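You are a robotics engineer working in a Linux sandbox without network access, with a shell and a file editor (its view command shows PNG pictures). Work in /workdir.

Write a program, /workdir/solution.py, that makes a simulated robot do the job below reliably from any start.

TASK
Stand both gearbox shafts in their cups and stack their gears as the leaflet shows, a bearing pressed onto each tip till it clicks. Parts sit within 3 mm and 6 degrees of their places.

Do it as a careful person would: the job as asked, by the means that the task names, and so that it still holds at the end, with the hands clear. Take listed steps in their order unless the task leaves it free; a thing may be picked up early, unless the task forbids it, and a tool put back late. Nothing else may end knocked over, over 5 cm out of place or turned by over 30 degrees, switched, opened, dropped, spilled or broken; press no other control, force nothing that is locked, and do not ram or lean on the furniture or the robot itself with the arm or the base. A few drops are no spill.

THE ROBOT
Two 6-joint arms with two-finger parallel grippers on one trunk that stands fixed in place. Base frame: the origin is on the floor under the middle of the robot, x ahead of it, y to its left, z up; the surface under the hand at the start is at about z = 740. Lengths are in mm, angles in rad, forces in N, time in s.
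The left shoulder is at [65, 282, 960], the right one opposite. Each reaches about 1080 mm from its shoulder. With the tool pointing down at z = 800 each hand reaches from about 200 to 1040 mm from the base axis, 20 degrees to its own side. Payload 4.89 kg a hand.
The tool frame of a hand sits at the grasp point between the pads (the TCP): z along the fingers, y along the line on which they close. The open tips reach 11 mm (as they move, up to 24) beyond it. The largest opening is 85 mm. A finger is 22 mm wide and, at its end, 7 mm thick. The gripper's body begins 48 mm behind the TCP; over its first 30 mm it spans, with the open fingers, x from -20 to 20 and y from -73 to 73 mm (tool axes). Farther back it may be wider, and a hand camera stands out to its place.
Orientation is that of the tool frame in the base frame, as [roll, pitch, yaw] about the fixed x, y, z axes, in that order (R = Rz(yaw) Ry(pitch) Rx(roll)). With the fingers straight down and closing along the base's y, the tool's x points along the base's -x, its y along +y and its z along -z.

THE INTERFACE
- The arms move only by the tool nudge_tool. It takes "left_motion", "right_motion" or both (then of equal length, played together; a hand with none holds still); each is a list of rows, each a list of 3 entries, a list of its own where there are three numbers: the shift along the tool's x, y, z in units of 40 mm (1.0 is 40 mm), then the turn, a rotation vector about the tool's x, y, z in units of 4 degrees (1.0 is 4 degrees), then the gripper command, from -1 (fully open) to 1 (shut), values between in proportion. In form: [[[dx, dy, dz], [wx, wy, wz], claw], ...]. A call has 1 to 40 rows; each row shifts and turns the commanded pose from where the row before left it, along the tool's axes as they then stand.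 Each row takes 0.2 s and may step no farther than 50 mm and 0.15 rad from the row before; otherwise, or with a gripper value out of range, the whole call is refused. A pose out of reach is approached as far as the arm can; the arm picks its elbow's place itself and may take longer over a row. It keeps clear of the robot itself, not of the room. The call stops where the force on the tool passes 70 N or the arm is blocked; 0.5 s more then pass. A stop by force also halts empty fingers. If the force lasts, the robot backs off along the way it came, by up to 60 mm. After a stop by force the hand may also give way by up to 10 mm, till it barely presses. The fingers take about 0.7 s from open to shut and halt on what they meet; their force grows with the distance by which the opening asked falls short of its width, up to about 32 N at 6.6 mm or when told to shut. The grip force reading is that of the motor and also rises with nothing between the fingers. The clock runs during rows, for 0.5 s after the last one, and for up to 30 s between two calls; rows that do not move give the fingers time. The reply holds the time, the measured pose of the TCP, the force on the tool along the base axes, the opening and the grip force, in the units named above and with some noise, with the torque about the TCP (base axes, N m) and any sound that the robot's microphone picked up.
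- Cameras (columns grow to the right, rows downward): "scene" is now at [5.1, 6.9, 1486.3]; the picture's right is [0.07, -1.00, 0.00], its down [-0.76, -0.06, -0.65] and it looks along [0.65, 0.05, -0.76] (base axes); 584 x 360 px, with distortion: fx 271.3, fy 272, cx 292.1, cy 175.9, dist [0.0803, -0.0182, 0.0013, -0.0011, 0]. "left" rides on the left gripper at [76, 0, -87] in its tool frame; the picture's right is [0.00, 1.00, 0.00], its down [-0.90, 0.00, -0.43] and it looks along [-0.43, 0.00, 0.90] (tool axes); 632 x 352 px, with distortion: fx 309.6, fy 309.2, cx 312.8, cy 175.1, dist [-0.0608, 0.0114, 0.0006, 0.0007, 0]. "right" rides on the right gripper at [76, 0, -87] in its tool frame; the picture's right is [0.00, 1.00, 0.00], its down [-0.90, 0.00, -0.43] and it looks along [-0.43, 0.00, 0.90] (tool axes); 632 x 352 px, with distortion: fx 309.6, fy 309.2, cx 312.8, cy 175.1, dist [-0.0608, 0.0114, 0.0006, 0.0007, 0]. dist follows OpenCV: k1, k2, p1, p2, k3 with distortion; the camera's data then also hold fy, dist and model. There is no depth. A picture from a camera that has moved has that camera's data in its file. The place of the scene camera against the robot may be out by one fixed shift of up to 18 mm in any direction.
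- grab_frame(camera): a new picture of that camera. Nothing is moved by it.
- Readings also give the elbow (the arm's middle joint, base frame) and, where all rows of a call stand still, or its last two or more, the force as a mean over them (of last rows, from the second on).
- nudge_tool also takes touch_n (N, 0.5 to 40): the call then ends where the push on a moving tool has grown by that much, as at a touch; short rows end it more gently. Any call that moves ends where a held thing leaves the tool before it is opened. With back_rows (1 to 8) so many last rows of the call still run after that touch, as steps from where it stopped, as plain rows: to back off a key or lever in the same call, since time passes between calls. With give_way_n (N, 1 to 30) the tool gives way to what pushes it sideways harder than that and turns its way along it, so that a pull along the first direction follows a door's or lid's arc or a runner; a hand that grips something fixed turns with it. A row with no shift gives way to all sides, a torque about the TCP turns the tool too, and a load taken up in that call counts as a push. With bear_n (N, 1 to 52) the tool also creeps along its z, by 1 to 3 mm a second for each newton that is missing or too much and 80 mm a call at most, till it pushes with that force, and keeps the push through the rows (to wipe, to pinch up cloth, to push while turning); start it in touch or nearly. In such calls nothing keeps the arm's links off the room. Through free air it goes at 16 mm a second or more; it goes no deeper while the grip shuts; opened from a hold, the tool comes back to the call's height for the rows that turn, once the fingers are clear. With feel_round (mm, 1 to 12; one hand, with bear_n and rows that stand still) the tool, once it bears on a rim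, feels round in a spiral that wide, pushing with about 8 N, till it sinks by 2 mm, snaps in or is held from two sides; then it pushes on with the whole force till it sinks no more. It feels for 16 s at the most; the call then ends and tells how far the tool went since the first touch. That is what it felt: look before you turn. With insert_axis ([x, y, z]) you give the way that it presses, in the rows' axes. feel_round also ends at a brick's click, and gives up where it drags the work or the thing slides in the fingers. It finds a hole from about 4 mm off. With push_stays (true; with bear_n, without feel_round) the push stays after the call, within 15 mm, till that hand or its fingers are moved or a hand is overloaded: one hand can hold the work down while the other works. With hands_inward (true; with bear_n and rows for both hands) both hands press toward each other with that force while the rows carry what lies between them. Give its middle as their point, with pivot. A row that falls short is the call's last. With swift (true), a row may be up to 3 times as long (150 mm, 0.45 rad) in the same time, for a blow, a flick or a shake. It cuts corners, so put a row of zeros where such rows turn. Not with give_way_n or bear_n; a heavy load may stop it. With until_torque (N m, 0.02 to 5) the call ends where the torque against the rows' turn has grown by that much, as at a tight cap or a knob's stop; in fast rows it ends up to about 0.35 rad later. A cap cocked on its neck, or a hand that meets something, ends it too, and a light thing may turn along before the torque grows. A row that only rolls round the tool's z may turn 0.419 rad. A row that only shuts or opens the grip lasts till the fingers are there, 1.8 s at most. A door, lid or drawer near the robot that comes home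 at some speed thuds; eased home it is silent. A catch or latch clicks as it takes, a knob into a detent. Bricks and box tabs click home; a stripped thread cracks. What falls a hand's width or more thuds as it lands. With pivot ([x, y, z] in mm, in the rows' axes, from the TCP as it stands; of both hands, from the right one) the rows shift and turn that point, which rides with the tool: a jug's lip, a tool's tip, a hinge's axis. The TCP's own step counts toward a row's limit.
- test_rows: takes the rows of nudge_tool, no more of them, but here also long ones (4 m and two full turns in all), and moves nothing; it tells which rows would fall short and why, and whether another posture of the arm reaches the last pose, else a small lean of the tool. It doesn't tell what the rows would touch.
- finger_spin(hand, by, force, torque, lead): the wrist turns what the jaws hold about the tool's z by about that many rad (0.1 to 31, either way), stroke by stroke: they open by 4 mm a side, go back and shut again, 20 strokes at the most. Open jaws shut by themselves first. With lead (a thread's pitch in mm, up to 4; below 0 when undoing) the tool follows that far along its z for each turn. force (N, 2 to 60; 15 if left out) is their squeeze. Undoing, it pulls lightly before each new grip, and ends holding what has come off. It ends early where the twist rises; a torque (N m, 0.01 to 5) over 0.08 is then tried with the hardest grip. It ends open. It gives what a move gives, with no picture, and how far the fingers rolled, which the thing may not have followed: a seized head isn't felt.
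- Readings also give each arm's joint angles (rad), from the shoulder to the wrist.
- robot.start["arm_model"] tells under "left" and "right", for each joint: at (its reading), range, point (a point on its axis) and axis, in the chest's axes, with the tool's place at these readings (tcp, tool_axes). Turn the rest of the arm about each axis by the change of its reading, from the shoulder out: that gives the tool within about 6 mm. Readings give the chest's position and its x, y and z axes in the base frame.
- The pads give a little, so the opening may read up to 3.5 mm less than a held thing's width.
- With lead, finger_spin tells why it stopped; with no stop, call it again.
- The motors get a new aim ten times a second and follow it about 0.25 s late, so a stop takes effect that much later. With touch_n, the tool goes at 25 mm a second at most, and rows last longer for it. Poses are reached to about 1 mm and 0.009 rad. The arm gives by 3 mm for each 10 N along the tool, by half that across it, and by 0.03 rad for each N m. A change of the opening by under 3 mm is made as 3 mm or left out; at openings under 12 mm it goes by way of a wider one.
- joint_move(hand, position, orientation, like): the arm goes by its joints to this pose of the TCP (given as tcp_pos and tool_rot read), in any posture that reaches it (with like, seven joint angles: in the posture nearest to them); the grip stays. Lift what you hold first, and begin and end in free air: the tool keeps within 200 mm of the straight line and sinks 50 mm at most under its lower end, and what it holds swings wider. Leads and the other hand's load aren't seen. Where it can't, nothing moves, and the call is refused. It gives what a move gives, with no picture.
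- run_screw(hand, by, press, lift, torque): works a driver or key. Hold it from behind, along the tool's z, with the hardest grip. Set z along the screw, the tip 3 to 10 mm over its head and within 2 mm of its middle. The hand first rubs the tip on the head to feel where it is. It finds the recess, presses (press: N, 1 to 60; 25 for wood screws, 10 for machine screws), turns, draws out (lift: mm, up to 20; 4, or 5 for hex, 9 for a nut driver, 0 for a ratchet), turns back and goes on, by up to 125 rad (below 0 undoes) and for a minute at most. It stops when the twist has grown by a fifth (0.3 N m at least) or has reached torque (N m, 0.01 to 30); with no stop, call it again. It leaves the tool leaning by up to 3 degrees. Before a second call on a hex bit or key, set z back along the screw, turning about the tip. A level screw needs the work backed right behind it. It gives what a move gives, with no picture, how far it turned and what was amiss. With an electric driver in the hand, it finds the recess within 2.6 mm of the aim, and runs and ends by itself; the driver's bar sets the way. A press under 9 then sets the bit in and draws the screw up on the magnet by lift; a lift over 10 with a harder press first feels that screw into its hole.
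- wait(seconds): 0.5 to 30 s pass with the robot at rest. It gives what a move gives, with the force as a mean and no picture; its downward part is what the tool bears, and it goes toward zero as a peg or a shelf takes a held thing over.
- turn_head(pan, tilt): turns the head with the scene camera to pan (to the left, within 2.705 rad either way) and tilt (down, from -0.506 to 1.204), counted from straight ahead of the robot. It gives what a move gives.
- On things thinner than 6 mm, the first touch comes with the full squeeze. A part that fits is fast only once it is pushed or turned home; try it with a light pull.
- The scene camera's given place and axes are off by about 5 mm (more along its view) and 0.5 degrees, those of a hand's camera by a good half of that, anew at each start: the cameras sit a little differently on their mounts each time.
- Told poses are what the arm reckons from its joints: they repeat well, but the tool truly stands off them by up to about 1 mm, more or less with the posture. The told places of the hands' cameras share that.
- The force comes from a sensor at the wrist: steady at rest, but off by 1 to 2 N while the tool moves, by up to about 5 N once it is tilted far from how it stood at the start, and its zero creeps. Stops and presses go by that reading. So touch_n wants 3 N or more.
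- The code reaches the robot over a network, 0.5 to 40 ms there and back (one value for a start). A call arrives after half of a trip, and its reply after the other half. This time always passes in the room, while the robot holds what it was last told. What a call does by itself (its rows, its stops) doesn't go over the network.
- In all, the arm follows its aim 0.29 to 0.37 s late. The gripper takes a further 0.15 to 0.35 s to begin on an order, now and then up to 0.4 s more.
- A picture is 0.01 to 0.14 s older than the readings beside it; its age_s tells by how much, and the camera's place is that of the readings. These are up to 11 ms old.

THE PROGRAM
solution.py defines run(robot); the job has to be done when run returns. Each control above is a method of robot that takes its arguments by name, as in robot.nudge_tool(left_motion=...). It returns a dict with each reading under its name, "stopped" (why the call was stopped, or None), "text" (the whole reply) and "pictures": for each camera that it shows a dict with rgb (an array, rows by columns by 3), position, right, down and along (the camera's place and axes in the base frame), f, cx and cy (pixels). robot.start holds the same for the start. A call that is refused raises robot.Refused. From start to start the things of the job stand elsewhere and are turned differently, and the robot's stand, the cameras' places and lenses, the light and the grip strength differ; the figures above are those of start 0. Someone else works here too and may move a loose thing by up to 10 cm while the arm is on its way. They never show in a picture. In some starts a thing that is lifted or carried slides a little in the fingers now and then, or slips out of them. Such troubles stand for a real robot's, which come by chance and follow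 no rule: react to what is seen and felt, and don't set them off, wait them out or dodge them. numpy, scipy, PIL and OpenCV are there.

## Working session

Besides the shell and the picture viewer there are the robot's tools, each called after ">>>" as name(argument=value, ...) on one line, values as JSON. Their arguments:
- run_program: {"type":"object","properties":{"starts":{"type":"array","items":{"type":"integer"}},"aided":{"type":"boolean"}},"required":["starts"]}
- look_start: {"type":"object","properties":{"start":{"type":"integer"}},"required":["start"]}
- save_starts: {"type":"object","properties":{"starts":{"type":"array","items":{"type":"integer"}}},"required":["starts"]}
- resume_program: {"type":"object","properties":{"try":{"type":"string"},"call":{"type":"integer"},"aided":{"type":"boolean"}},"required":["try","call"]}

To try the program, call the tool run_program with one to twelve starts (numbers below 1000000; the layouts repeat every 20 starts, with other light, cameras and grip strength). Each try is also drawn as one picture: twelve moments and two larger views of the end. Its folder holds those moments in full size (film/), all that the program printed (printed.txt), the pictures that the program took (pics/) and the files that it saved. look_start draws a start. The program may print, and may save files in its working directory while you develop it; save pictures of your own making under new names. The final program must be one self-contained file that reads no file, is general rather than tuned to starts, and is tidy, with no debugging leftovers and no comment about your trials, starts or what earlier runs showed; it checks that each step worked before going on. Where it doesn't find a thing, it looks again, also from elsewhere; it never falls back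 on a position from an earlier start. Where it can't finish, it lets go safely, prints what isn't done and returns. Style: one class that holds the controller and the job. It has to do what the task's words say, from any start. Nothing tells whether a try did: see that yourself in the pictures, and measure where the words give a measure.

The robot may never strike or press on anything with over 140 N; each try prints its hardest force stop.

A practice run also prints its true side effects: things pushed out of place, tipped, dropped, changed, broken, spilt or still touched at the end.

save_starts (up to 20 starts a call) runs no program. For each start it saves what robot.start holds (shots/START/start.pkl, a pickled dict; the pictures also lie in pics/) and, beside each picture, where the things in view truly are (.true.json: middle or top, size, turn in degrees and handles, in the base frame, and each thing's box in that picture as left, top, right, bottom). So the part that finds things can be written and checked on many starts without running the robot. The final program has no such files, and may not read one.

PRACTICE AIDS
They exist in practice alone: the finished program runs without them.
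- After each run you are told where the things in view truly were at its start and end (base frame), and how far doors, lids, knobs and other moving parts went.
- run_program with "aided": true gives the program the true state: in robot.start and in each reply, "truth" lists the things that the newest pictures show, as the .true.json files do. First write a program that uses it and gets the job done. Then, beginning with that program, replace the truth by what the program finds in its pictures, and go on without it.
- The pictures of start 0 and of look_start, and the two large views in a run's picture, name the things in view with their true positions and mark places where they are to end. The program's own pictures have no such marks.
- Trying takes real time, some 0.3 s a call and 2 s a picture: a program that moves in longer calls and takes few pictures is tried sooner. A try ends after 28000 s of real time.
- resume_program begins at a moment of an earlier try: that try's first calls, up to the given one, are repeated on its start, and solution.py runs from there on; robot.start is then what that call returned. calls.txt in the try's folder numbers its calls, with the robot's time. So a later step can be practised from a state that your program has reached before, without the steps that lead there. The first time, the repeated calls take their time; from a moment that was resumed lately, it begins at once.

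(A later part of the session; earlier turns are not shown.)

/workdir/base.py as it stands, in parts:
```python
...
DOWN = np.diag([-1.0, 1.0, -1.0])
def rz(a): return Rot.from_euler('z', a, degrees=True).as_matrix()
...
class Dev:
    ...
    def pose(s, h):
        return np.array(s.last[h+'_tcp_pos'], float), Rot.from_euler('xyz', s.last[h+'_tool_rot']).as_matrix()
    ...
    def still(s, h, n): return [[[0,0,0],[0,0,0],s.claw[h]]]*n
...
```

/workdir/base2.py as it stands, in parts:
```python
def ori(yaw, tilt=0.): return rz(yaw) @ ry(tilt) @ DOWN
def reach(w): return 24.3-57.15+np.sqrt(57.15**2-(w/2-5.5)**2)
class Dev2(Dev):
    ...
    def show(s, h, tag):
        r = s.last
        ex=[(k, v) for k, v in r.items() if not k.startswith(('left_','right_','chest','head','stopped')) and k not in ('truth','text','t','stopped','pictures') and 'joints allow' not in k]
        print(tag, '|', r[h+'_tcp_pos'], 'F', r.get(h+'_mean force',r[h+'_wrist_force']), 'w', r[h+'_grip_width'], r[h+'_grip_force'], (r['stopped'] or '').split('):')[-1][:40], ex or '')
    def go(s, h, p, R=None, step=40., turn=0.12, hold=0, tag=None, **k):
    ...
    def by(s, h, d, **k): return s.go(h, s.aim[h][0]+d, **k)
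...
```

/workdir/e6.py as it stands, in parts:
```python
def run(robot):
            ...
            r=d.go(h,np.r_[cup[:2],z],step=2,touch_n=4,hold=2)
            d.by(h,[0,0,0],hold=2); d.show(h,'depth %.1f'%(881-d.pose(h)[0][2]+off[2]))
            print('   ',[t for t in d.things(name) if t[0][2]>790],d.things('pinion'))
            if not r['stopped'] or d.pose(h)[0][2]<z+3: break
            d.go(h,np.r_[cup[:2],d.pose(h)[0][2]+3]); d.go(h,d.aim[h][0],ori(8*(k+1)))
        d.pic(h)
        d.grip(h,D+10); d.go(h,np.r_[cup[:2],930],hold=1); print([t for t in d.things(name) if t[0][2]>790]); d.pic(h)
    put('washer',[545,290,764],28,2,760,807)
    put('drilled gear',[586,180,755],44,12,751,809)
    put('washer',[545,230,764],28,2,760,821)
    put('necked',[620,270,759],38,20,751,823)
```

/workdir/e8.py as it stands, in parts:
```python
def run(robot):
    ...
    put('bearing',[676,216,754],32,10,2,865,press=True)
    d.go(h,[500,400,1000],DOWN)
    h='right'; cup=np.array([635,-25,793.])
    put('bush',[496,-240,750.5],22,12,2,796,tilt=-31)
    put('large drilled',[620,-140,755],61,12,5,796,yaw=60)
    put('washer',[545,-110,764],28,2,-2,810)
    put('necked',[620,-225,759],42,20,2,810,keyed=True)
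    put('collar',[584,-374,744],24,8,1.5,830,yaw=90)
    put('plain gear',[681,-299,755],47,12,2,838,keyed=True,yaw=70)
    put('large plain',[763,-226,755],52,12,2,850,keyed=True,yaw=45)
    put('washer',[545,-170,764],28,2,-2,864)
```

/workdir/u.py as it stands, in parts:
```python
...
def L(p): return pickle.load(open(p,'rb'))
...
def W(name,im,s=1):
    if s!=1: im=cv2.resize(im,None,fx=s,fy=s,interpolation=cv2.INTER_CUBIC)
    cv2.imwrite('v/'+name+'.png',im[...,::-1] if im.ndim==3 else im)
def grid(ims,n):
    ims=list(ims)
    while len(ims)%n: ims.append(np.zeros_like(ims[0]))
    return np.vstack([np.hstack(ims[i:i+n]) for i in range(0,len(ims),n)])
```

```bash
cd /workdir
cat > e11.py <<'E'
def run(robot):
    d = Dev2(robot); d.show=lambda *a:None
    T=robot.start['truth']; ws=[t['centre'] for t in T if 'washer' in t['name']]
    o=np.array([ws[0][0]+90,max(w[1] for w in ws)-260,0.])
    SG={'left':1,'right':-1}
    def park(h): d.go(h,np.r_[d.aim[h][0][:2],960]); d.go(h,[450,SG[h]*480,1000],DOWN)
    def pic(h,name):
        p=d.pic(h,name)
    def grip(h,w):
        d.claw[h]=1-2*w/85; d.nudge(h,d.still(h,1))
    def near(name,c):
        c_=[t for t in d.last['truth'] if t['name']==name]
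        if not c_: return None
        t=min(c_,key=lambda t:np.linalg.norm(np.array(t['centre'])-c)); return t
    _n=d.nudge
    def nudge(h,rows,**k):
        r=_n(h,rows,**k)
        if r.get('heard') or (r['stopped'] and 'changed by' not in r['stopped']): print('   !',r['t'],r.get('heard'),r['stopped'],r[h+'_tcp_pos'])
        return r
    d.nudge=nudge
    for h in SG: park(h)
    for h in SG:
        for i,(x,y) in enumerate(((-225,360),(-65,360),(95,360),(95,120),(-65,120),(-225,120))):
            d.go(h,o+[x,SG[h]*y,925],DOWN,hold=1); pic(h,'sv_%s%d'%(h,i))
        for i,(yaw,z,x) in enumerate(((0,850,0),(0,930,40),(80,860,0),(-80,860,0),(-140*SG[h],850,0))):
            if i==4: d.go(h,o+[x,0,z],ori(-60*SG[h]))
            d.go(h,o+[x,0,z],ori(yaw),hold=1); pic(h,'cal_%s%d'%(h,i))
        d.go(h,o+[0,0,900],ori(-60*SG[h])); park(h)
    for h,name in (('left','pinion shaft'),('right','flanged shaft')):
        sg=SG[h]; cup=o+[0,55*sg,793]; R=ori(sg*90,47); g=np.array([-3,0,16.5]); ax=np.array([0,sg*np.cos(.035),-np.sin(.035)])
        c=np.array(near(name,o)['centre']); n=name[:3]
        d.go(h,c+[0,0,90],DOWN,hold=1); pic(h,n+'_a'); d.claw[h]=1-2*36/85
        p=c+ax*5-R@g
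        d.go(h,p+[0,0,60],R,hold=1); pic(h,n+'_b')
        if np.linalg.norm(near(name,o)['centre']-c)>2: print('MOVED',name,c,near(name,o)); return
        d.go(h,p,hold=1,touch_n=5); grip(h,0); pic(h,n+'_g'); d.by(h,[0,0,100]); R=ori(0,-45); p=cup+[0,0,64]-R@g
        d.go(h,p+[0,0,30],R); d.go(h,p+[0,0,6],hold=2); pic(h,n+'_t'); t=near(name,o)
        e=np.round(np.array(t['centre'])-cup-[0,0,65])
        if abs(e).max()>2 or t['tilt']>1: print('SLIP',name,e,t['tilt'])
        if abs(e).max()>20: return
        d.by(h,[-e[0],-e[1],0]); d.by(h,[0,0,-42],step=3,touch_n=9); z=near(name,o)['centre'][2]
        grip(h,40); d.by(h,[0,0,100]); park(h); print(n,z,near(name,o)['centre'][2],end='; ')
    def put(i,h,name,D,H,seat,cup,yaw=0):
        c_=[t for t in d.last['truth'] if t['name']==name and t['centre'][2]<780 and abs(t['size'][0]-D)<1.5]
        if not c_: print('no',name); return
        t=max(c_,key=lambda t:SG[h]*t['centre'][1]); c=np.array(t['centre']); n='%02d'%i
        d.claw[h]=-1
        if abs(c[1]-o[1])>320: yaw=-80*SG[h]
        d.go(h,np.r_[c[:2],930],ori(yaw)); d.go(h,c+rz(yaw)@[30,45,80],hold=1); pic(h,n+'_a')
        t2=near(name,c)
        if np.linalg.norm(t2['centre']-c)>2: print('MOVED',name,c,t2); t=t2; c=np.array(t['centre'])
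        R=ori(0,-t['tilt']) if t['tilt'] else ori(yaw)
        off=np.array([0,0,(2 if H>2 else -1.5)+reach(D)]); p=c-R@(off-[0,0,H/2])
        d.go(h,p-50*R[:,2],R,hold=1); pic(h,n+'_b'); grip(h,D+8); d.go(h,p,touch_n=5,hold=1); grip(h,0); pic(h,n+'_g')
        if abs(d.last[h+'_grip_width']-D)>2: print('BADGRIP',name,d.last[h+'_grip_width'],near(name,c))
        ex=(d.pose(h)[1].T@(c-d.pose(h)[0]))[0]
        d.go(h,np.r_[p[:2],930]); d.go(h,cup+[ex,0,110]+off,DOWN); d.go(h,cup+[ex,0,96]+off,hold=1); pic(h,n+'_t')
        t=near(name,cup+[0,0,100]); e=np.round(np.array(t['centre'])-cup-[0,0,96+H/2]) if t else np.ones(3)*99
        if abs(e).max()>1.5 or t['tilt']>2: print('SLIP',n,name,e,t and t['tilt'],d.last[h+'_grip_width'])
        if abs(e).max()>20: d.go(h,np.r_[cup[:2],930]); return
        if abs(e[0])>1: d.by(h,[-e[0],0,0])
        d.go(h,np.r_[d.aim[h][0][:2],max(seat+off[2]+2,836)],step=4,touch_n=4)
        grip(h,D+9); d.go(h,np.r_[cup[:2],930])
    h='left'; cup=o+[0,55,793]
    for i,a in enumerate((('thrust washer',28,2,807),('drilled gear',44,12,809),('thrust washer',28,2,821),('necked gear',38,20,823),('shaft collar',24,8,843),('small gear',32,12,851),('thrust washer',28,2,863))): put(i,h,*a,cup)
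    park(h); h='right'; cup=o+[0,-55,793]
    for i,a in enumerate((('gear bush',22,12,796),('large drilled gear',61,12,796),('thrust washer',28,2,808),('necked gear',42,20,810),('shaft collar',24,8,830),('plain gear',47,12,838),('large plain gear',52,12,850),('thrust washer',28,2,862),('shaft bearing',32,10,866))): put(i+7,h,*a,cup)
E
cat base.py base2.py e11.py > solution.py
```

```text
(no output)
```

>>> run_program(starts=[1,4,6,8,10,13,16,18], aided=true)

```text
start 1: the program ran to its end; ended at 435 s after 322 calls; force stops 0; side effects: none; picture: runs/015_start1/film.png
truly, at the start (base frame, mm): pinion shaft middle [864.0, 62.0, 762.0], turned 160.0 degrees; flanged shaft middle [866.0, -102.0, 763.0], turned 147.0 degrees; thrust washer middle [645.0, 120.0, 764.0], turned -90.0 degrees; drilled gear middle [689.0, 132.0, 755.0], turned -170.0 degrees; thrust washer middle [645.0, 180.0, 764.0], turned -90.0 degrees; necked gear middle [720.0, 220.0, 759.0], turned -90.0 degrees; shaft collar middle [494.0, 140.0, 744.0], turned -69.0 degrees; small gear middle [720.0, 295.0, 755.0], turned -90.0 degrees; thrust washer middle [645.0, 240.0, 764.0], turned -90.0 degrees; gear bush middle [517.0, -344.0, 746.0], turned -40.0 degrees; large drilled gear middle [883.0, -325.0, 755.0], turned -18.0 degrees; thrust washer middle [645.0, -160.0, 764.0], turned -90.0 degrees; necked gear middle [730.0, -167.0, 759.0], turned 158.0 degrees; shaft collar middle [629.0, -88.0, 753.0], turned -71.0 degrees; plain gear middle [747.0, -367.0, 755.0], turned 101.0 degrees; large plain gear middle [805.0, -250.0, 755.0], turned -90.0 degrees
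truly, at the end (base frame, mm): pinion shaft middle [735.0, 35.0, 822.0], turned -176.0 degrees; flanged shaft middle [735.0, -75.0, 822.0], turned -2.0 degrees; thrust washer middle [735.0, 35.0, 877.0], turned -88.0 degrees; drilled gear middle [736.0, 35.0, 814.0], turned -156.0 degrees; thrust washer middle [735.0, 35.0, 821.0], turned -89.0 degrees; necked gear middle [757.0, 260.0, 759.0], turned -88.0 degrees; shaft collar middle [735.0, 35.0, 826.0], turned -72.0 degrees; small gear middle [734.0, 34.0, 870.0], turned -87.0 degrees; gear bush middle [735.0, -75.0, 802.0], turned -119.0 degrees; large drilled gear middle [736.0, -75.0, 802.0], turned -20.0 degrees; thrust washer middle [736.0, -76.0, 864.0], turned -158.0 degrees; necked gear middle [736.0, -75.0, 875.0], turned 156.0 degrees; shaft collar middle [748.0, -80.0, 888.0], turned -68.0 degrees; plain gear middle [741.0, -75.0, 898.0], turned 22.0 degrees; large plain gear middle [729.0, -73.0, 908.0], turned -94.0 degrees; thrust washer middle [645.0, -220.0, 764.0], turned -90.0 degrees
pin 848.0 822.0; fla 849.0 822.0; SLIP 00 thrust washer [-2. -1. -1.] 1 27.9
SLIP 02 thrust washer [-2. -1. -1.] 2 27.9
BADGRIP necked gear 0.0 {'name': 'necked gear', 'centre': [757.0, 260.0, 759.0], 'size': [38.0, 38.0, 20.0], 'yaw': -88.0, 'tilt': 0, 'foot_top_z': [749.0, 769.0]}
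SLIP 03 necked gear [  -5. -202. -140.] 0 0.0
SLIP 07 gear bush [-2.  1.  1.] 0 22.5
SLIP 08 large drilled gear [-3.  1.  0.] 0 60.5
SLIP 09 thrust washer [-2.  1.  0.] 1 27.9
SLIP 10 necked gear [-3.  1.  0.] 0 41.6
SLIP 11 shaft collar [-2.  1.  0.] 0 23.9
SLIP 12 plain gear [-2.  2.  6.] 1 46.8
SLIP 13 large plain gear [ 0.  3. 17.] 5 52.5
no thrust washer
no shaft bearing

start 4: the program ran to its end; ended at 421 s after 316 calls; force stops 1, the hardest at 70 N; side effects: none; picture: runs/015_start4/film.png
truly, at the start (base frame, mm): pinion shaft middle [764.0, 62.0, 762.0], turned 160.0 degrees; flanged shaft middle [766.0, -102.0, 763.0], turned 147.0 degrees; thrust washer middle [545.0, 120.0, 764.0], turned -90.0 degrees; drilled gear middle [597.0, 133.0, 755.0], turned 162.0 degrees; thrust washer middle [545.0, 180.0, 764.0], turned -90.0 degrees; necked gear middle [620.0, 220.0, 759.0], turned -90.0 degrees; shaft collar middle [451.0, 133.0, 744.0], turned -58.0 degrees; small gear middle [620.0, 295.0, 755.0], turned -90.0 degrees; thrust washer middle [545.0, 240.0, 764.0], turned -90.0 degrees; gear bush middle [519.0, -163.0, 755.0], turned 162.0 degrees; large drilled gear middle [620.0, -190.0, 755.0], turned -90.0 degrees; thrust washer middle [545.0, -160.0, 764.0], turned -90.0 degrees; necked gear middle [701.0, -172.0, 759.0], turned -98.0 degrees; shaft collar middle [535.0, 16.0, 753.0], turned 45.0 degrees; plain gear middle [624.0, -369.0, 755.0], turned 176.0 degrees; large plain gear middle [783.0, -212.0, 755.0], turned 62.0 degrees
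truly, at the end (base frame, mm): pinion shaft middle [635.0, 35.0, 822.0], turned 180.0 degrees; flanged shaft middle [635.0, -75.0, 822.0], turned -3.0 degrees; thrust washer middle [634.0, 35.0, 861.0], turned -94.0 degrees; drilled gear middle [635.0, 35.0, 814.0], turned 165.0 degrees; necked gear middle [635.0, 35.0, 832.0], turned -117.0 degrees; shaft collar middle [635.0, 35.0, 846.0], turned -66.0 degrees; small gear middle [698.0, 265.0, 755.0], turned -91.0 degrees; large drilled gear middle [635.0, -76.0, 802.0], turned -90.0 degrees; thrust washer middle [635.0, -75.0, 809.0], turned -90.0 degrees; necked gear middle [635.0, -75.0, 820.0], turned -121.0 degrees; shaft collar middle [635.0, -75.0, 834.0], turned 45.0 degrees; plain gear middle [635.0, -75.0, 844.0], turned 120.0 degrees; large plain gear middle [635.0, -75.0, 856.0], turned 54.0 degrees; thrust washer middle [545.0, -220.0, 764.0], turned -90.0 degrees; shaft bearing middle [749.0, 163.0, 754.0], turned -21.0 degrees; shaft bearing middle [698.0, -316.0, 754.0], turned 83.0 degrees
pin 849.0 822.0; fla 822.0 822.0; SLIP 00 thrust washer [-1. -2.  0.] 0 28.1
SLIP 01 drilled gear [-1. -2.  1.] 0 43.6
SLIP 02 thrust washer [-2. -2.  0.] 0 28.1
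SLIP 03 necked gear [-2. -2.  0.] 0 38.4
BADGRIP small gear 0.0 {'name': 'small gear', 'centre': [698.0, 265.0, 755.0], 'size': [32.0, 32.0, 12.0], 'yaw': -91.0, 'tilt': 0, 'foot_top_z': [749.0, 761.0]}
SLIP 05 small gear [  63.  230. -140.] 0 0.0
   ! 299.4 None stopped in row 4 (right hand): the force on the tool passed its limit at 70 N (the readings are from after the stop); the commanded pose is now the measured one [648.2, -146.9, 846.0]
no thrust washer
no shaft bearing

start 6: the program ran to its end; ended at 438 s after 328 calls; force stops 1, the hardest at 72 N; side effects: none; picture: runs/015_start6/film.png
truly, at the start (base frame, mm): pinion shaft middle [714.0, -38.0, 762.0], turned 160.0 degrees; flanged shaft middle [716.0, -202.0, 763.0], turned 147.0 degrees; thrust washer middle [495.0, 20.0, 764.0], turned -90.0 degrees; drilled gear middle [449.0, 0.0, 753.0], turned 152.0 degrees; thrust washer middle [495.0, 80.0, 764.0], turned -90.0 degrees; necked gear middle [577.0, 44.0, 759.0], turned -149.0 degrees; shaft collar middle [413.0, 77.0, 744.0], turned 16.0 degrees; small gear middle [592.0, 194.0, 755.0], turned 146.0 degrees; thrust washer middle [495.0, 140.0, 764.0], turned -90.0 degrees; gear bush middle [378.0, -280.0, 746.0], turned -89.0 degrees; large drilled gear middle [578.0, -337.0, 755.0], turned 164.0 degrees; thrust washer middle [495.0, -260.0, 764.0], turned -90.0 degrees; necked gear middle [720.0, -466.0, 759.0], turned 124.0 degrees; shaft collar middle [381.0, -188.0, 744.0], turned 112.0 degrees; plain gear middle [730.0, -351.0, 755.0], turned -121.0 degrees; large plain gear middle [655.0, -350.0, 755.0], turned -90.0 degrees
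truly, at the end (base frame, mm): pinion shaft middle [585.0, -67.0, 822.0], turned -177.0 degrees; flanged shaft middle [585.0, -177.0, 822.0], turned -1.0 degrees; thrust washer middle [585.0, -67.0, 861.0], turned -89.0 degrees; drilled gear middle [585.0, -67.0, 812.0], turned 174.0 degrees; necked gear middle [585.0, -67.0, 830.0], turned -176.0 degrees; shaft collar middle [585.0, -67.0, 844.0], turned 22.0 degrees; small gear middle [585.0, -67.0, 854.0], turned 122.0 degrees; thrust washer middle [658.0, -100.0, 750.0], turned 122.0 degrees; large drilled gear middle [579.0, -340.0, 755.0], turned 164.0 degrees; thrust washer middle [585.0, -177.0, 809.0], turned -86.0 degrees; necked gear middle [585.0, -177.0, 820.0], turned 57.0 degrees; plain gear middle [585.0, -177.0, 844.0], turned -123.0 degrees; large plain gear middle [585.0, -176.0, 869.0], turned -90.0 degrees; thrust washer middle [496.0, -322.0, 764.0], turned -90.0 degrees; shaft bearing middle [643.0, 67.0, 754.0], turned -167.0 degrees; shaft bearing middle [643.0, -416.0, 754.0], turned -114.0 degrees
pin 848.0 822.0; fla 822.0 822.0; BADGRIP thrust washer 1.9 {'name': 'thrust washer', 'centre': [495.0, 145.0, 777.0], 'size': [28.0, 28.0, 2.0], 'yaw': -84.0, 'tilt': 88, 'foot_top_z': [763.0, 791.0]}
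SLIP 00 thrust washer [-1. -1. 11.] 90 1.9
   ! 176.8 thud None [582.5, -66.0, 927.3]
   ! 316.5 None stopped in row 5 (right hand): the held thing left the tool; the commanded pose is now the measured one [578.0, -339.0, 929.0]
SLIP 08 large drilled gear [  -6. -165. -140.] 0 0.0
   ! 428.5 None stopped in row 8 (right hand): the force on the tool passed its limit at 72 N (the readings are from after the stop); the commanded pose is now the measured one [701.0, -56.8, 865.9]
BADGRIP thrust washer 0.0 {'name': 'thrust washer', 'centre': [658.0, -100.0, 750.0], 'size': [28.0, 28.0, 2.0], 'yaw': 122.0, 'tilt': 180, 'foot_top_z': [749.0, 751.0]}
SLIP 14 thrust washer [  0.  -2. -81.] 0 0.0
no shaft bearing

start 8: the program ran to its end; ended at 422 s after 313 calls; force stops 0; side effects: none; picture: runs/015_start8/film.png
truly, at the start (base frame, mm): pinion shaft middle [764.0, 112.0, 762.0], turned 159.0 degrees; flanged shaft middle [766.0, -52.0, 763.0], turned 147.0 degrees; thrust washer middle [545.0, 170.0, 764.0], turned -90.0 degrees; drilled gear middle [578.0, 169.0, 755.0], turned -167.0 degrees; thrust washer middle [545.0, 230.0, 764.0], turned -90.0 degrees; necked gear middle [620.0, 270.0, 759.0], turned -90.0 degrees; shaft collar middle [587.0, 457.0, 744.0], turned 151.0 degrees; small gear middle [620.0, 345.0, 755.0], turned -90.0 degrees; thrust washer middle [545.0, 290.0, 764.0], turned -90.0 degrees; gear bush middle [493.0, -352.0, 746.0], turned 76.0 degrees; large drilled gear middle [782.0, -200.0, 755.0], turned 178.0 degrees; thrust washer middle [545.0, -110.0, 764.0], turned -90.0 degrees; necked gear middle [620.0, -182.0, 759.0], turned -111.0 degrees; shaft collar middle [539.0, 43.0, 753.0], turned -7.0 degrees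; plain gear middle [620.0, -300.0, 755.0], turned -90.0 degrees; large plain gear middle [784.0, -284.0, 755.0], turned 171.0 degrees
truly, at the end (base frame, mm): pinion shaft middle [635.0, 85.0, 822.0], turned -172.0 degrees; flanged shaft middle [635.0, -25.0, 822.0], turned -1.0 degrees; thrust washer middle [635.0, 85.0, 863.0], turned -86.0 degrees; drilled gear middle [635.0, 85.0, 814.0], turned -156.0 degrees; necked gear middle [635.0, 85.0, 832.0], turned -110.0 degrees; shaft collar middle [635.0, 85.0, 846.0], turned -127.0 degrees; small gear middle [635.0, 85.0, 856.0], turned -114.0 degrees; gear bush middle [493.0, -352.0, 746.0], turned 76.0 degrees; large drilled gear middle [634.0, -25.0, 802.0], turned 177.0 degrees; thrust washer middle [635.0, -25.0, 809.0], turned -98.0 degrees; necked gear middle [635.0, -24.0, 820.0], turned -122.0 degrees; shaft collar middle [635.0, -25.0, 834.0], turned -7.0 degrees; plain gear middle [627.0, -302.0, 755.0], turned -95.0 degrees; large plain gear middle [635.0, -25.0, 844.0], turned -179.0 degrees; thrust washer middle [545.0, -170.0, 764.0], turned -90.0 degrees; shaft bearing middle [713.0, 293.0, 754.0], turned -117.0 degrees
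pin 848.0 822.0; fla 822.0 822.0; SLIP 06 thrust washer [-1. -1.  2.] 4 28.0
BADGRIP gear bush 0.0 {'name': 'gear bush', 'centre': [493.0, -352.0, 746.0], 'size': [22.0, 22.0, 12.0], 'yaw': 76.0, 'tilt': 0, 'foot_top_z': [740.0, 752.0]}
SLIP 07 gear bush [-142. -327. -149.] 0 0.0
SLIP 11 shaft collar [-2.  0.  0.] 0 23.4
   ! 396.0 thud stopped in row 4 (right hand): the held thing left the tool; the commanded pose is now the measured one [618.9, -300.1, 929.6]
SLIP 12 plain gear [  -8. -277. -140.] 0 0.0
no thrust washer
no shaft bearing

start 10: the program ran to its end; ended at 439 s after 330 calls; force stops 1, the hardest at 77 N; side effects: none; picture: runs/015_start10/film.png
truly, at the start (base frame, mm): pinion shaft middle [814.0, 112.0, 762.0], turned 160.0 degrees; flanged shaft middle [816.0, -52.0, 763.0], turned 147.0 degrees; thrust washer middle [595.0, 170.0, 764.0], turned -90.0 degrees; drilled gear middle [680.0, 169.0, 755.0], turned -96.0 degrees; thrust washer middle [595.0, 230.0, 764.0], turned -90.0 degrees; necked gear middle [670.0, 270.0, 759.0], turned -90.0 degrees; shaft collar middle [584.0, 320.0, 753.0], turned 28.0 degrees; small gear middle [685.0, 326.0, 755.0], turned 88.0 degrees; thrust washer middle [595.0, 290.0, 764.0], turned -90.0 degrees; gear bush middle [591.0, -242.0, 755.0], turned 95.0 degrees; large drilled gear middle [689.0, -122.0, 755.0], turned -73.0 degrees; thrust washer middle [595.0, -110.0, 764.0], turned -90.0 degrees; necked gear middle [670.0, -225.0, 759.0], turned -90.0 degrees; shaft collar middle [550.0, -16.0, 750.0], turned 172.0 degrees; plain gear middle [781.0, -292.0, 755.0], turned 35.0 degrees; large plain gear middle [800.0, -219.0, 755.0], turned -3.0 degrees
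truly, at the end (base frame, mm): pinion shaft middle [674.0, 76.0, 822.0], turned -177.0 degrees; flanged shaft middle [680.0, -34.0, 822.0], turned 4.0 degrees; thrust washer middle [688.0, 121.0, 762.0], turned 143.0 degrees; drilled gear middle [674.0, 75.0, 814.0], turned -93.0 degrees; thrust washer middle [684.0, 1.0, 762.0], turned 87.0 degrees; necked gear middle [674.0, 76.0, 830.0], turned -59.0 degrees; shaft collar middle [583.0, 316.0, 753.0], turned 29.0 degrees; small gear middle [1064.0, 546.0, 746.0], turned 43.0 degrees; large drilled gear middle [680.0, -35.0, 802.0], turned -66.0 degrees; thrust washer middle [680.0, -34.0, 809.0], turned -98.0 degrees; necked gear middle [680.0, -34.0, 820.0], turned -59.0 degrees; shaft collar middle [608.0, 54.0, 753.0], turned -33.0 degrees; plain gear middle [655.0, 37.0, 767.0], turned 97.0 degrees; large plain gear middle [767.0, 4.0, 755.0], turned -151.0 degrees; thrust washer middle [595.0, -174.0, 764.0], turned -90.0 degrees; shaft bearing middle [791.0, 332.0, 754.0], turned 151.0 degrees
pin 849.0 822.0; SLIP flanged shaft [-1. -1. -6.] 1
fla 822.0 822.0; SLIP 01 drilled gear [-1. -1. -2.] 0 43.3
BADGRIP thrust washer 2.3 {'name': 'thrust washer', 'centre': [596.0, 239.0, 775.0], 'size': [28.0, 28.0, 2.0], 'yaw': -34.0, 'tilt': 86, 'foot_top_z': [759.0, 790.0]}
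SLIP 02 thrust washer [ 1. -1.  6.] 90 2.1
BADGRIP shaft collar 0.0 {'name': 'shaft collar', 'centre': [583.0, 316.0, 753.0], 'size': [24.0, 24.0, 8.0], 'yaw': 29.0, 'tilt': 0, 'foot_top_z': [749.0, 757.0]}
SLIP 04 shaft collar [-135. -104. -143.] 37 0.0
SLIP 06 thrust washer [-1. -2.  8.] 1 27.9
SLIP 07 gear bush [-1. -1. -2.] 0 22.5
SLIP 08 large drilled gear [-2. -1. -1.] 0 60.5
SLIP 12 plain gear [-1. -2.  6.] 1 46.8
   ! 418.3 thud None [681.7, -26.0, 925.4]
SLIP 13 large plain gear [-2. -1. -1.] 0 52.1
   ! 422.9 thud None [683.6, -26.5, 910.5]
   ! 426.8 thud None [718.0, 49.7, 842.0]
   ! 428.9 None stopped in row 8 (right hand): the force on the tool passed its limit at 77 N (the readings are from after the stop); the commanded pose is now the measured one [726.7, 43.9, 844.8]
BADGRIP thrust washer 0.0 {'name': 'thrust washer', 'centre': [689.0, 4.0, 762.0], 'size': [28.0, 28.0, 2.0], 'yaw': 84.0, 'tilt': 180, 'foot_top_z': [761.0, 763.0]}
SLIP 14 thrust washer [ -5.  -9. -81.] 0 0.0
no shaft bearing

start 13: the program ran to its end; ended at 442 s after 324 calls; force stops 0; side effects: none; picture: runs/015_start13/film.png
truly, at the start (base frame, mm): pinion shaft middle [714.0, 162.0, 762.0], turned 160.0 degrees; flanged shaft middle [716.0, -2.0, 763.0], turned 147.0 degrees; thrust washer middle [495.0, 220.0, 764.0], turned -90.0 degrees; drilled gear middle [476.0, 178.0, 755.0], turned 20.0 degrees; thrust washer middle [495.0, 280.0, 764.0], turned -90.0 degrees; necked gear middle [570.0, 320.0, 759.0], turned -90.0 degrees; shaft collar middle [376.0, 342.0, 744.0], turned 166.0 degrees; small gear middle [574.0, 378.0, 755.0], turned -109.0 degrees; thrust washer middle [495.0, 340.0, 764.0], turned -90.0 degrees; gear bush middle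 [475.0, -84.0, 755.0], turned 98.0 degrees; large drilled gear middle [572.0, -102.0, 755.0], turned -102.0 degrees; thrust washer middle [495.0, -60.0, 764.0], turned -90.0 degrees; necked gear middle [570.0, -175.0, 759.0], turned -90.0 degrees; shaft collar middle [416.0, -136.0, 744.0], turned -67.0 degrees; plain gear middle [728.0, -158.0, 755.0], turned -22.0 degrees; large plain gear middle [655.0, -150.0, 755.0], turned -90.0 degrees
truly, at the end (base frame, mm): pinion shaft middle [585.0, 135.0, 822.0], turned -176.0 degrees; flanged shaft middle [585.0, 25.0, 822.0], turned -1.0 degrees; thrust washer middle [483.0, 219.0, 763.0], turned -95.0 degrees; drilled gear middle [476.0, 181.0, 755.0], turned 26.0 degrees; necked gear middle [585.0, 135.0, 818.0], turned -114.0 degrees; shaft collar middle [585.0, 135.0, 832.0], turned 168.0 degrees; small gear middle [585.0, 135.0, 842.0], turned -117.0 degrees; thrust washer middle [577.0, 202.0, 750.0], turned 71.0 degrees; gear bush middle [475.0, -83.0, 755.0], turned 98.0 degrees; large drilled gear middle [586.0, 24.0, 802.0], turned -99.0 degrees; thrust washer middle [585.0, 25.0, 809.0], turned -92.0 degrees; necked gear middle [585.0, 25.0, 827.0], turned -62.0 degrees; shaft collar middle [581.0, 47.0, 813.0], turned 123.0 degrees; plain gear middle [558.0, 96.0, 767.0], turned 73.0 degrees; large plain gear middle [515.0, 5.0, 763.0], turned -66.0 degrees; thrust washer middle [495.0, -120.0, 764.0], turned -90.0 degrees
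pin 848.0 822.0; fla 822.0 822.0; BADGRIP thrust washer 4.8 {'name': 'thrust washer', 'centre': [495.0, 333.0, 761.0], 'size': [28.0, 28.0, 2.0], 'yaw': -51.0, 'tilt': 62, 'foot_top_z': [745.0, 778.0]}
SLIP 00 thrust washer [  0.   3. -11.] 102 1.9
   ! 175.2 None stopped in row 4 (left hand): the held thing left the tool; the commanded pose is now the measured one [474.8, 177.7, 930.4]
SLIP 01 drilled gear [-109.   32. -140.] 0 0.0
BADGRIP thrust washer 0.0 {'name': 'thrust washer', 'centre': [489.0, 215.0, 761.0], 'size': [28.0, 28.0, 2.0], 'yaw': -111.0, 'tilt': 54, 'foot_top_z': [746.0, 775.0]}
SLIP 06 thrust washer [  0.   0. -83.] 0 0.0
BADGRIP gear bush 0.0 {'name': 'gear bush', 'centre': [475.0, -84.0, 755.0], 'size': [22.0, 22.0, 12.0], 'yaw': 98.0, 'tilt': 0, 'foot_top_z': [749.0, 761.0]}
SLIP 07 gear bush [-110. -109. -140.] 0 0.0
SLIP 12 plain gear [0. 0. 3.] 0 46.3
   ! 429.3 None stopped in row 13 (right hand): the arm was blocked (forearm on something outside); the commanded pose is now the measured one [594.4, 229.4, 793.0]
   ! 433.4 None stopped in row 1 (right hand): the arm was blocked (forearm on something outside); the commanded pose is now the measured one [590.1, 230.8, 812.1]
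BADGRIP thrust washer 0.0 {'name': 'thrust washer', 'centre': [577.0, 202.0, 750.0], 'size': [28.0, 28.0, 2.0], 'yaw': 71.0, 'tilt': 180, 'foot_top_z': [749.0, 751.0]}
SLIP 14 thrust washer [  0.   0. -81.] 0 0.0
no shaft bearing

start 16: the program ran to its end; ended at 432 s after 333 calls; force stops 0; side effects: gear collar on the floor; picture: runs/015_start16/film.png
truly, at the start (base frame, mm): pinion shaft middle [764.0, -38.0, 762.0], turned 160.0 degrees; flanged shaft middle [766.0, -202.0, 763.0], turned 147.0 degrees; thrust washer middle [545.0, 20.0, 764.0], turned -90.0 degrees; drilled gear middle [620.0, 40.0, 755.0], turned -90.0 degrees; thrust washer middle [545.0, 80.0, 764.0], turned -90.0 degrees; necked gear middle [620.0, 120.0, 759.0], turned -90.0 degrees; shaft collar middle [501.0, 73.0, 751.0], turned 13.0 degrees; small gear middle [620.0, 195.0, 755.0], turned -90.0 degrees; thrust washer middle [545.0, 140.0, 764.0], turned -90.0 degrees; gear bush middle [519.0, -210.0, 755.0], turned -50.0 degrees; large drilled gear middle [623.0, -369.0, 755.0], turned 39.0 degrees; thrust washer middle [545.0, -260.0, 764.0], turned -90.0 degrees; necked gear middle [784.0, -419.0, 759.0], turned -48.0 degrees; shaft collar middle [534.0, -346.0, 753.0], turned 12.0 degrees; plain gear middle [701.0, -271.0, 755.0], turned -25.0 degrees; large plain gear middle [705.0, -350.0, 755.0], turned -90.0 degrees
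truly, at the end (base frame, mm): pinion shaft middle [628.0, -129.0, 822.0], turned -178.0 degrees; flanged shaft middle [634.0, -239.0, 822.0], turned 2.0 degrees; thrust washer middle [545.0, 20.0, 764.0], turned -90.0 degrees; drilled gear middle [628.0, -129.0, 812.0], turned -88.0 degrees; thrust washer middle [628.0, -129.0, 839.0], turned -47.0 degrees; necked gear middle [628.0, -129.0, 828.0], turned -58.0 degrees; small gear middle [661.0, -180.0, 767.0], turned 158.0 degrees; thrust washer middle [632.0, 2.0, 750.0], turned -50.0 degrees; large drilled gear middle [634.0, -240.0, 802.0], turned 41.0 degrees; thrust washer middle [634.0, -239.0, 809.0], turned -87.0 degrees; necked gear middle [634.0, -239.0, 820.0], turned -56.0 degrees; shaft collar middle [534.0, -346.0, 753.0], turned 12.0 degrees; plain gear middle [634.0, -239.0, 836.0], turned 4.0 degrees; large plain gear middle [635.0, -238.0, 870.0], turned -86.0 degrees; thrust washer middle [545.0, -323.0, 764.0], turned -92.0 degrees; shaft bearing middle [674.0, 166.0, 754.0], turned -6.0 degrees
pin 849.0 822.0; fla 822.0 822.0; BADGRIP thrust washer 0.0 {'name': 'thrust washer', 'centre': [546.0, 145.0, 765.0], 'size': [28.0, 28.0, 2.0], 'yaw': -91.0, 'tilt': 0, 'foot_top_z': [764.0, 767.0]}
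   ! 152.3 None stopped in row 3 (left hand): the held thing left the tool; the commanded pose is now the measured one [542.9, 137.6, 878.2]
SLIP 00 thrust washer [ -90.   85. -126.] 0 0.0
BADGRIP thrust washer 21.6 {'name': 'thrust washer', 'centre': [544.0, 148.0, 761.0], 'size': [28.0, 28.0, 2.0], 'yaw': -109.0, 'tilt': 54, 'foot_top_z': [746.0, 775.0]}
SLIP 02 thrust washer [-3.  0.  5.] 90 2.0
   ! 198.6 thud None [620.1, 120.4, 928.9]
MOVED necked gear [620. 120. 759.] {'name': 'necked gear', 'centre': [605.0, 69.0, 759.0], 'size': [38.0, 38.0, 20.0], 'yaw': -90.0, 'tilt': 0, 'foot_top_z': [749.0, 769.0]}
SLIP 05 small gear [1. 0. 3.] 0 31.6
   ! 268.5 thud, thud None [635.8, -64.9, 924.6]
   ! 272.0 thud None [636.1, -65.0, 907.0]
SLIP 07 gear bush [-2.  1.  0.] 0 22.4
SLIP 08 large drilled gear [-2.  1. -1.] 0 60.4
SLIP 09 thrust washer [-2.  1.  0.] 2 28.0
SLIP 10 necked gear [-3.  1. -1.] 0 41.6
BADGRIP shaft collar 0.0 {'name': 'shaft collar', 'centre': [534.0, -346.0, 753.0], 'size': [24.0, 24.0, 8.0], 'yaw': 12.0, 'tilt': 0, 'foot_top_z': [749.0, 757.0]}
SLIP 11 shaft collar [-101. -171. -140.] 0 0.0
SLIP 12 plain gear [-3.  1.  0.] 0 46.8
SLIP 13 large plain gear [-3.  1. -1.] 0 52.0
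BADGRIP thrust washer 0.0 {'name': 'thrust washer', 'centre': [632.0, 3.0, 750.0], 'size': [28.0, 28.0, 2.0], 'yaw': -50.0, 'tilt': 0, 'foot_top_z': [749.0, 751.0]}
   ! 428.0 None stopped in row 3 (right hand): the held thing left the tool; the commanded pose is now the measured one [629.0, 6.1, 851.4]
SLIP 14 thrust washer [ -7.  46. -51.] 0 0.0
no shaft bearing

start 18: the program ran to its end; ended at 436 s after 319 calls; force stops 0; side effects: none; picture: runs/015_start18/film.png
truly, at the start (base frame, mm): pinion shaft middle [814.0, -38.0, 762.0], turned 160.0 degrees; flanged shaft middle [816.0, -201.0, 763.0], turned 147.0 degrees; thrust washer middle [595.0, 20.0, 764.0], turned -90.0 degrees; drilled gear middle [670.0, 40.0, 755.0], turned -90.0 degrees; thrust washer middle [595.0, 80.0, 764.0], turned -90.0 degrees; necked gear middle [702.0, 117.0, 759.0], turned 33.0 degrees; shaft collar middle [598.0, 116.0, 753.0], turned -163.0 degrees; small gear middle [690.0, 175.0, 755.0], turned 105.0 degrees; thrust washer middle [595.0, 140.0, 764.0], turned -90.0 degrees; gear bush middle [461.0, -395.0, 746.0], turned -141.0 degrees; large drilled gear middle [670.0, -290.0, 755.0], turned -90.0 degrees; thrust washer middle [595.0, -260.0, 764.0], turned -90.0 degrees; necked gear middle [757.0, -446.0, 759.0], turned -161.0 degrees; shaft collar middle [519.0, -237.0, 744.0], turned -167.0 degrees; plain gear middle [670.0, -450.0, 755.0], turned -90.0 degrees; large plain gear middle [678.0, -377.0, 755.0], turned 170.0 degrees
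truly, at the end (base frame, mm): pinion shaft middle [685.0, -65.0, 822.0], turned -175.0 degrees; flanged shaft middle [685.0, -174.0, 822.0], turned -1.0 degrees; thrust washer middle [683.0, -67.0, 897.0], turned -90.0 degrees; drilled gear middle [685.0, -65.0, 814.0], turned -81.0 degrees; thrust washer middle [685.0, -65.0, 821.0], turned -95.0 degrees; necked gear middle [685.0, -65.0, 874.0], turned 33.0 degrees; shaft collar middle [598.0, 116.0, 753.0], turned -163.0 degrees; small gear middle [685.0, -66.0, 890.0], turned 105.0 degrees; large drilled gear middle [670.0, -290.0, 755.0], turned -90.0 degrees; thrust washer middle [685.0, -174.0, 809.0], turned -102.0 degrees; necked gear middle [685.0, -174.0, 820.0], turned 120.0 degrees; plain gear middle [685.0, -174.0, 844.0], turned 177.0 degrees; large plain gear middle [685.0, -174.0, 856.0], turned -179.0 degrees; thrust washer middle [595.0, -320.0, 764.0], turned -90.0 degrees; shaft bearing middle [795.0, 184.0, 754.0], turned 168.0 degrees; shaft bearing middle [829.0, -365.0, 754.0], turned 16.0 degrees
pin 848.0 822.0; SLIP flanged shaft [-1. -1. -4.] 0
fla 822.0 822.0; SLIP 00 thrust washer [-2. -2. -1.] 0 28.1
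SLIP 01 drilled gear [-2. -1.  0.] 0 43.6
SLIP 02 thrust washer [-2. -2. -1.] 1 28.1
SLIP 03 necked gear [-2. -2.  0.] 1 38.4
BADGRIP shaft collar 0.0 {'name': 'shaft collar', 'centre': [598.0, 116.0, 753.0], 'size': [24.0, 24.0, 8.0], 'yaw': -163.0, 'tilt': 0, 'foot_top_z': [749.0, 757.0]}
SLIP 04 shaft collar [ -87.  181. -140.] 0 0.0
SLIP 05 small gear [-2. -2.  0.] 0 31.6
SLIP 06 thrust washer [-1. -2.  9.] 2 28.1
SLIP 07 gear bush [ 1.  0. -2.] 0 22.3
   ! 324.9 None stopped in row 5 (right hand): the held thing left the tool; the commanded pose is now the measured one [670.2, -289.4, 927.7]
SLIP 08 large drilled gear [ -15. -115. -140.] 0 0.0
SLIP 10 necked gear [ 2. -1.  1.] 1 42.0
SLIP 12 plain gear [ 2. -1.  1.] 1 46.8
no thrust washer
no shaft bearing
```

```bash
cd /workdir
python3 - <<'E'
from u import *
import glob,os
names=['thrust washer','drilled gear','thrust washer','necked gear','shaft collar','small gear','thrust washer','gear bush','large drilled gear','thrust washer','necked gear','shaft collar','plain gear','large plain gear']
for s in (1,4,6,8,10,13,16,18):
    out=[]
    for i,nm in [('pin','pinion shaft'),('fla','flanged shaft')]+[('%02d'%i,n) for i,n in enumerate(names)]:
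        v=[]
        for k in 'gt':
            f=f'runs/015_start{s}/{i}_{k}.pkl'
            if not os.path.exists(f): continue
            p=L(f); c=[t for t in p['truth'] if t['name']==nm]
            t=min(c,key=lambda t:np.linalg.norm(t['centre']-p['tcp']))
            v.append(p['R'].T@(t['centre']-p['tcp']))
        if len(v)==2 and np.abs(v).max()<30:
            d=v[1]-v[0]
            out.append('%s y%.1f'%(i,v[1][1])+(' D%s'%np.round(d,1) if np.abs(d).max()>1.5 else ''))
    print(s,'; '.join(out))
for s,i in ((6,0),(10,2),(13,0),(16,0),(1,0),(4,0),(18,0)):
    p=L(f'runs/015_start{s}/{i:02d}_g.pkl'); q=L(f'runs/015_start{s}/{i:02d}_b.pkl'); t=min(q['truth'],key=lambda t:np.linalg.norm(t['centre']-p['tcp'])); print(s,p['tcp']-t['centre'])
E
```

```text
1 pin y-0.7; fla y-0.0; 00 y-0.2; 01 y-0.5; 02 y-0.2; 04 y-0.5; 05 y0.0; 06 y-0.0; 07 y-0.1; 08 y0.1; 09 y-0.4; 10 y-0.5; 11 y0.3; 12 y0.1; 13 y0.2 D[-0.2  0.  -2.8]
4 pin y-0.3; fla y0.2; 00 y-0.4; 01 y-0.2; 02 y-0.2; 03 y-0.2; 04 y0.4; 06 y-0.1; 07 y0.2; 08 y-0.2; 09 y-0.1; 10 y-0.2; 11 y-0.2; 12 y0.3; 13 y-0.2
6 pin y-0.0; fla y-0.1; 00 y-0.3; 01 y-0.3; 02 y-0.3; 03 y-0.3; 04 y-0.2; 05 y0.6; 06 y-0.2; 07 y-0.6; 09 y-0.5; 10 y-0.3; 11 y0.1; 12 y-0.2; 13 y-0.0
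8 pin y0.6; fla y-0.3; 00 y0.0; 01 y0.3; 02 y0.1; 03 y0.2; 04 y0.3 D[-0.7  0.9  1.6]; 05 y-0.2; 06 y-0.2; 08 y0.2; 09 y0.3; 10 y-0.2; 11 y-0.2; 13 y0.4
10 pin y0.1; fla y-0.0 D[ 2.9 -0.5  1.8]; 00 y0.1; 01 y-0.1; 02 y0.2; 03 y0.0; 05 y0.0; 06 y-0.4; 07 y0.2; 08 y0.5; 09 y0.5; 10 y0.2; 11 y0.3; 12 y-0.1; 13 y0.3
13 pin y-0.3; fla y0.4; 02 y0.3; 03 y0.2; 04 y-0.3; 05 y0.4; 08 y-0.1; 09 y0.5; 10 y-0.2; 11 y-0.2; 12 y-0.0; 13 y0.0
16 pin y0.3 D[ 1.7  0.7 -0.1]; fla y-0.2; 01 y0.0; 02 y0.4 D[ 2.1 -7.4 -1.9]; 03 y0.1; 04 y-0.4; 05 y-0.3; 06 y0.1; 07 y-0.8; 08 y-0.2; 09 y-0.6; 10 y0.1; 12 y-0.3; 13 y-0.6
18 pin y1.5 D[ 1.   1.7 -0.3]; fla y-0.9 D[ 0.4 -1.7  2.1]; 00 y0.4; 01 y1.5; 02 y0.7; 03 y0.4; 05 y0.8; 06 y0.9; 07 y-0.8 D[-1.  -0.5  1.7]; 09 y-1.2; 10 y-1.1 D[-1.5 -1.5  0.3]; 11 y-1.3; 12 y-1.1 D[-1.9 -0.7 -0.1]; 13 y-0.3
6 [-0.3  5.1 25.1]
10 [ 0.2  8.9 27.5]
13 [-0.7 -2.3 26.3]
16 [-1.7 -3.3 26.6]
1 [-0.9  0.6 21.3]
4 [-0.6 -1.5 21.3]
18 [-2.1 -1.8 21.9]
```

```bash
cd /workdir && python3 - <<'E'
from u import *
for s,i in ((6,8),(8,12),(13,1),(18,8),(1,8),(4,8),(8,8),(10,8),(8,7),(16,11),(13,7)):
    p=L(f'runs/015_start{s}/{i:02d}_g.pkl'); q=L(f'runs/015_start{s}/{i:02d}_b.pkl'); t=min(q['truth'],key=lambda t:np.linalg.norm(t['centre']-p['tcp'])); w=p['w']
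    print(s,t['name'],np.round(p['tcp']-t['centre'],1),w,'overlap %.1f'%(t['foot_top_z'][1]-p['tcp'][2]+24.3-57.15+np.sqrt(57.15**2-(w/2-5.5)**2)))
W('a',grid([L(f'runs/015_start{s}/sv_{n}.pkl')['rgb'] for s,n in ((13,'left5'),(13,'right5'),(4,'right4'),(16,'left5'),(6,'left5'),(1,'right2'))],2))
E
```

```text
6 large drilled gear [-0.8 -0.4 14.8] 60.3 overlap 9.9
8 plain gear [ 0.  -0.1 17.5] 46.9 overlap 9.9
13 drilled gear [-1.2 -0.2 20.9] 43.7 overlap 7.0
18 large drilled gear [ 0.4  0.7 14.7] 60.4 overlap 10.0
1 large drilled gear [-1.6  2.5 16.2] 60.5 overlap 8.5
4 large drilled gear [-0.3  0.  14.5] 60.4 overlap 10.2
8 large drilled gear [-0.6  0.1 14.9] 60.5 overlap 9.8
10 large drilled gear [-1.7 -1.9 15.4] 60.5 overlap 9.3
8 gear bush [-0.7 -0.5 46.3] 0.0 overlap -16.3
16 shaft collar [-1.9  0.6 35.1] 0.0 overlap -7.1
13 gear bush [ 0.7  0.3 33.6] 0.0 overlap -3.6
```

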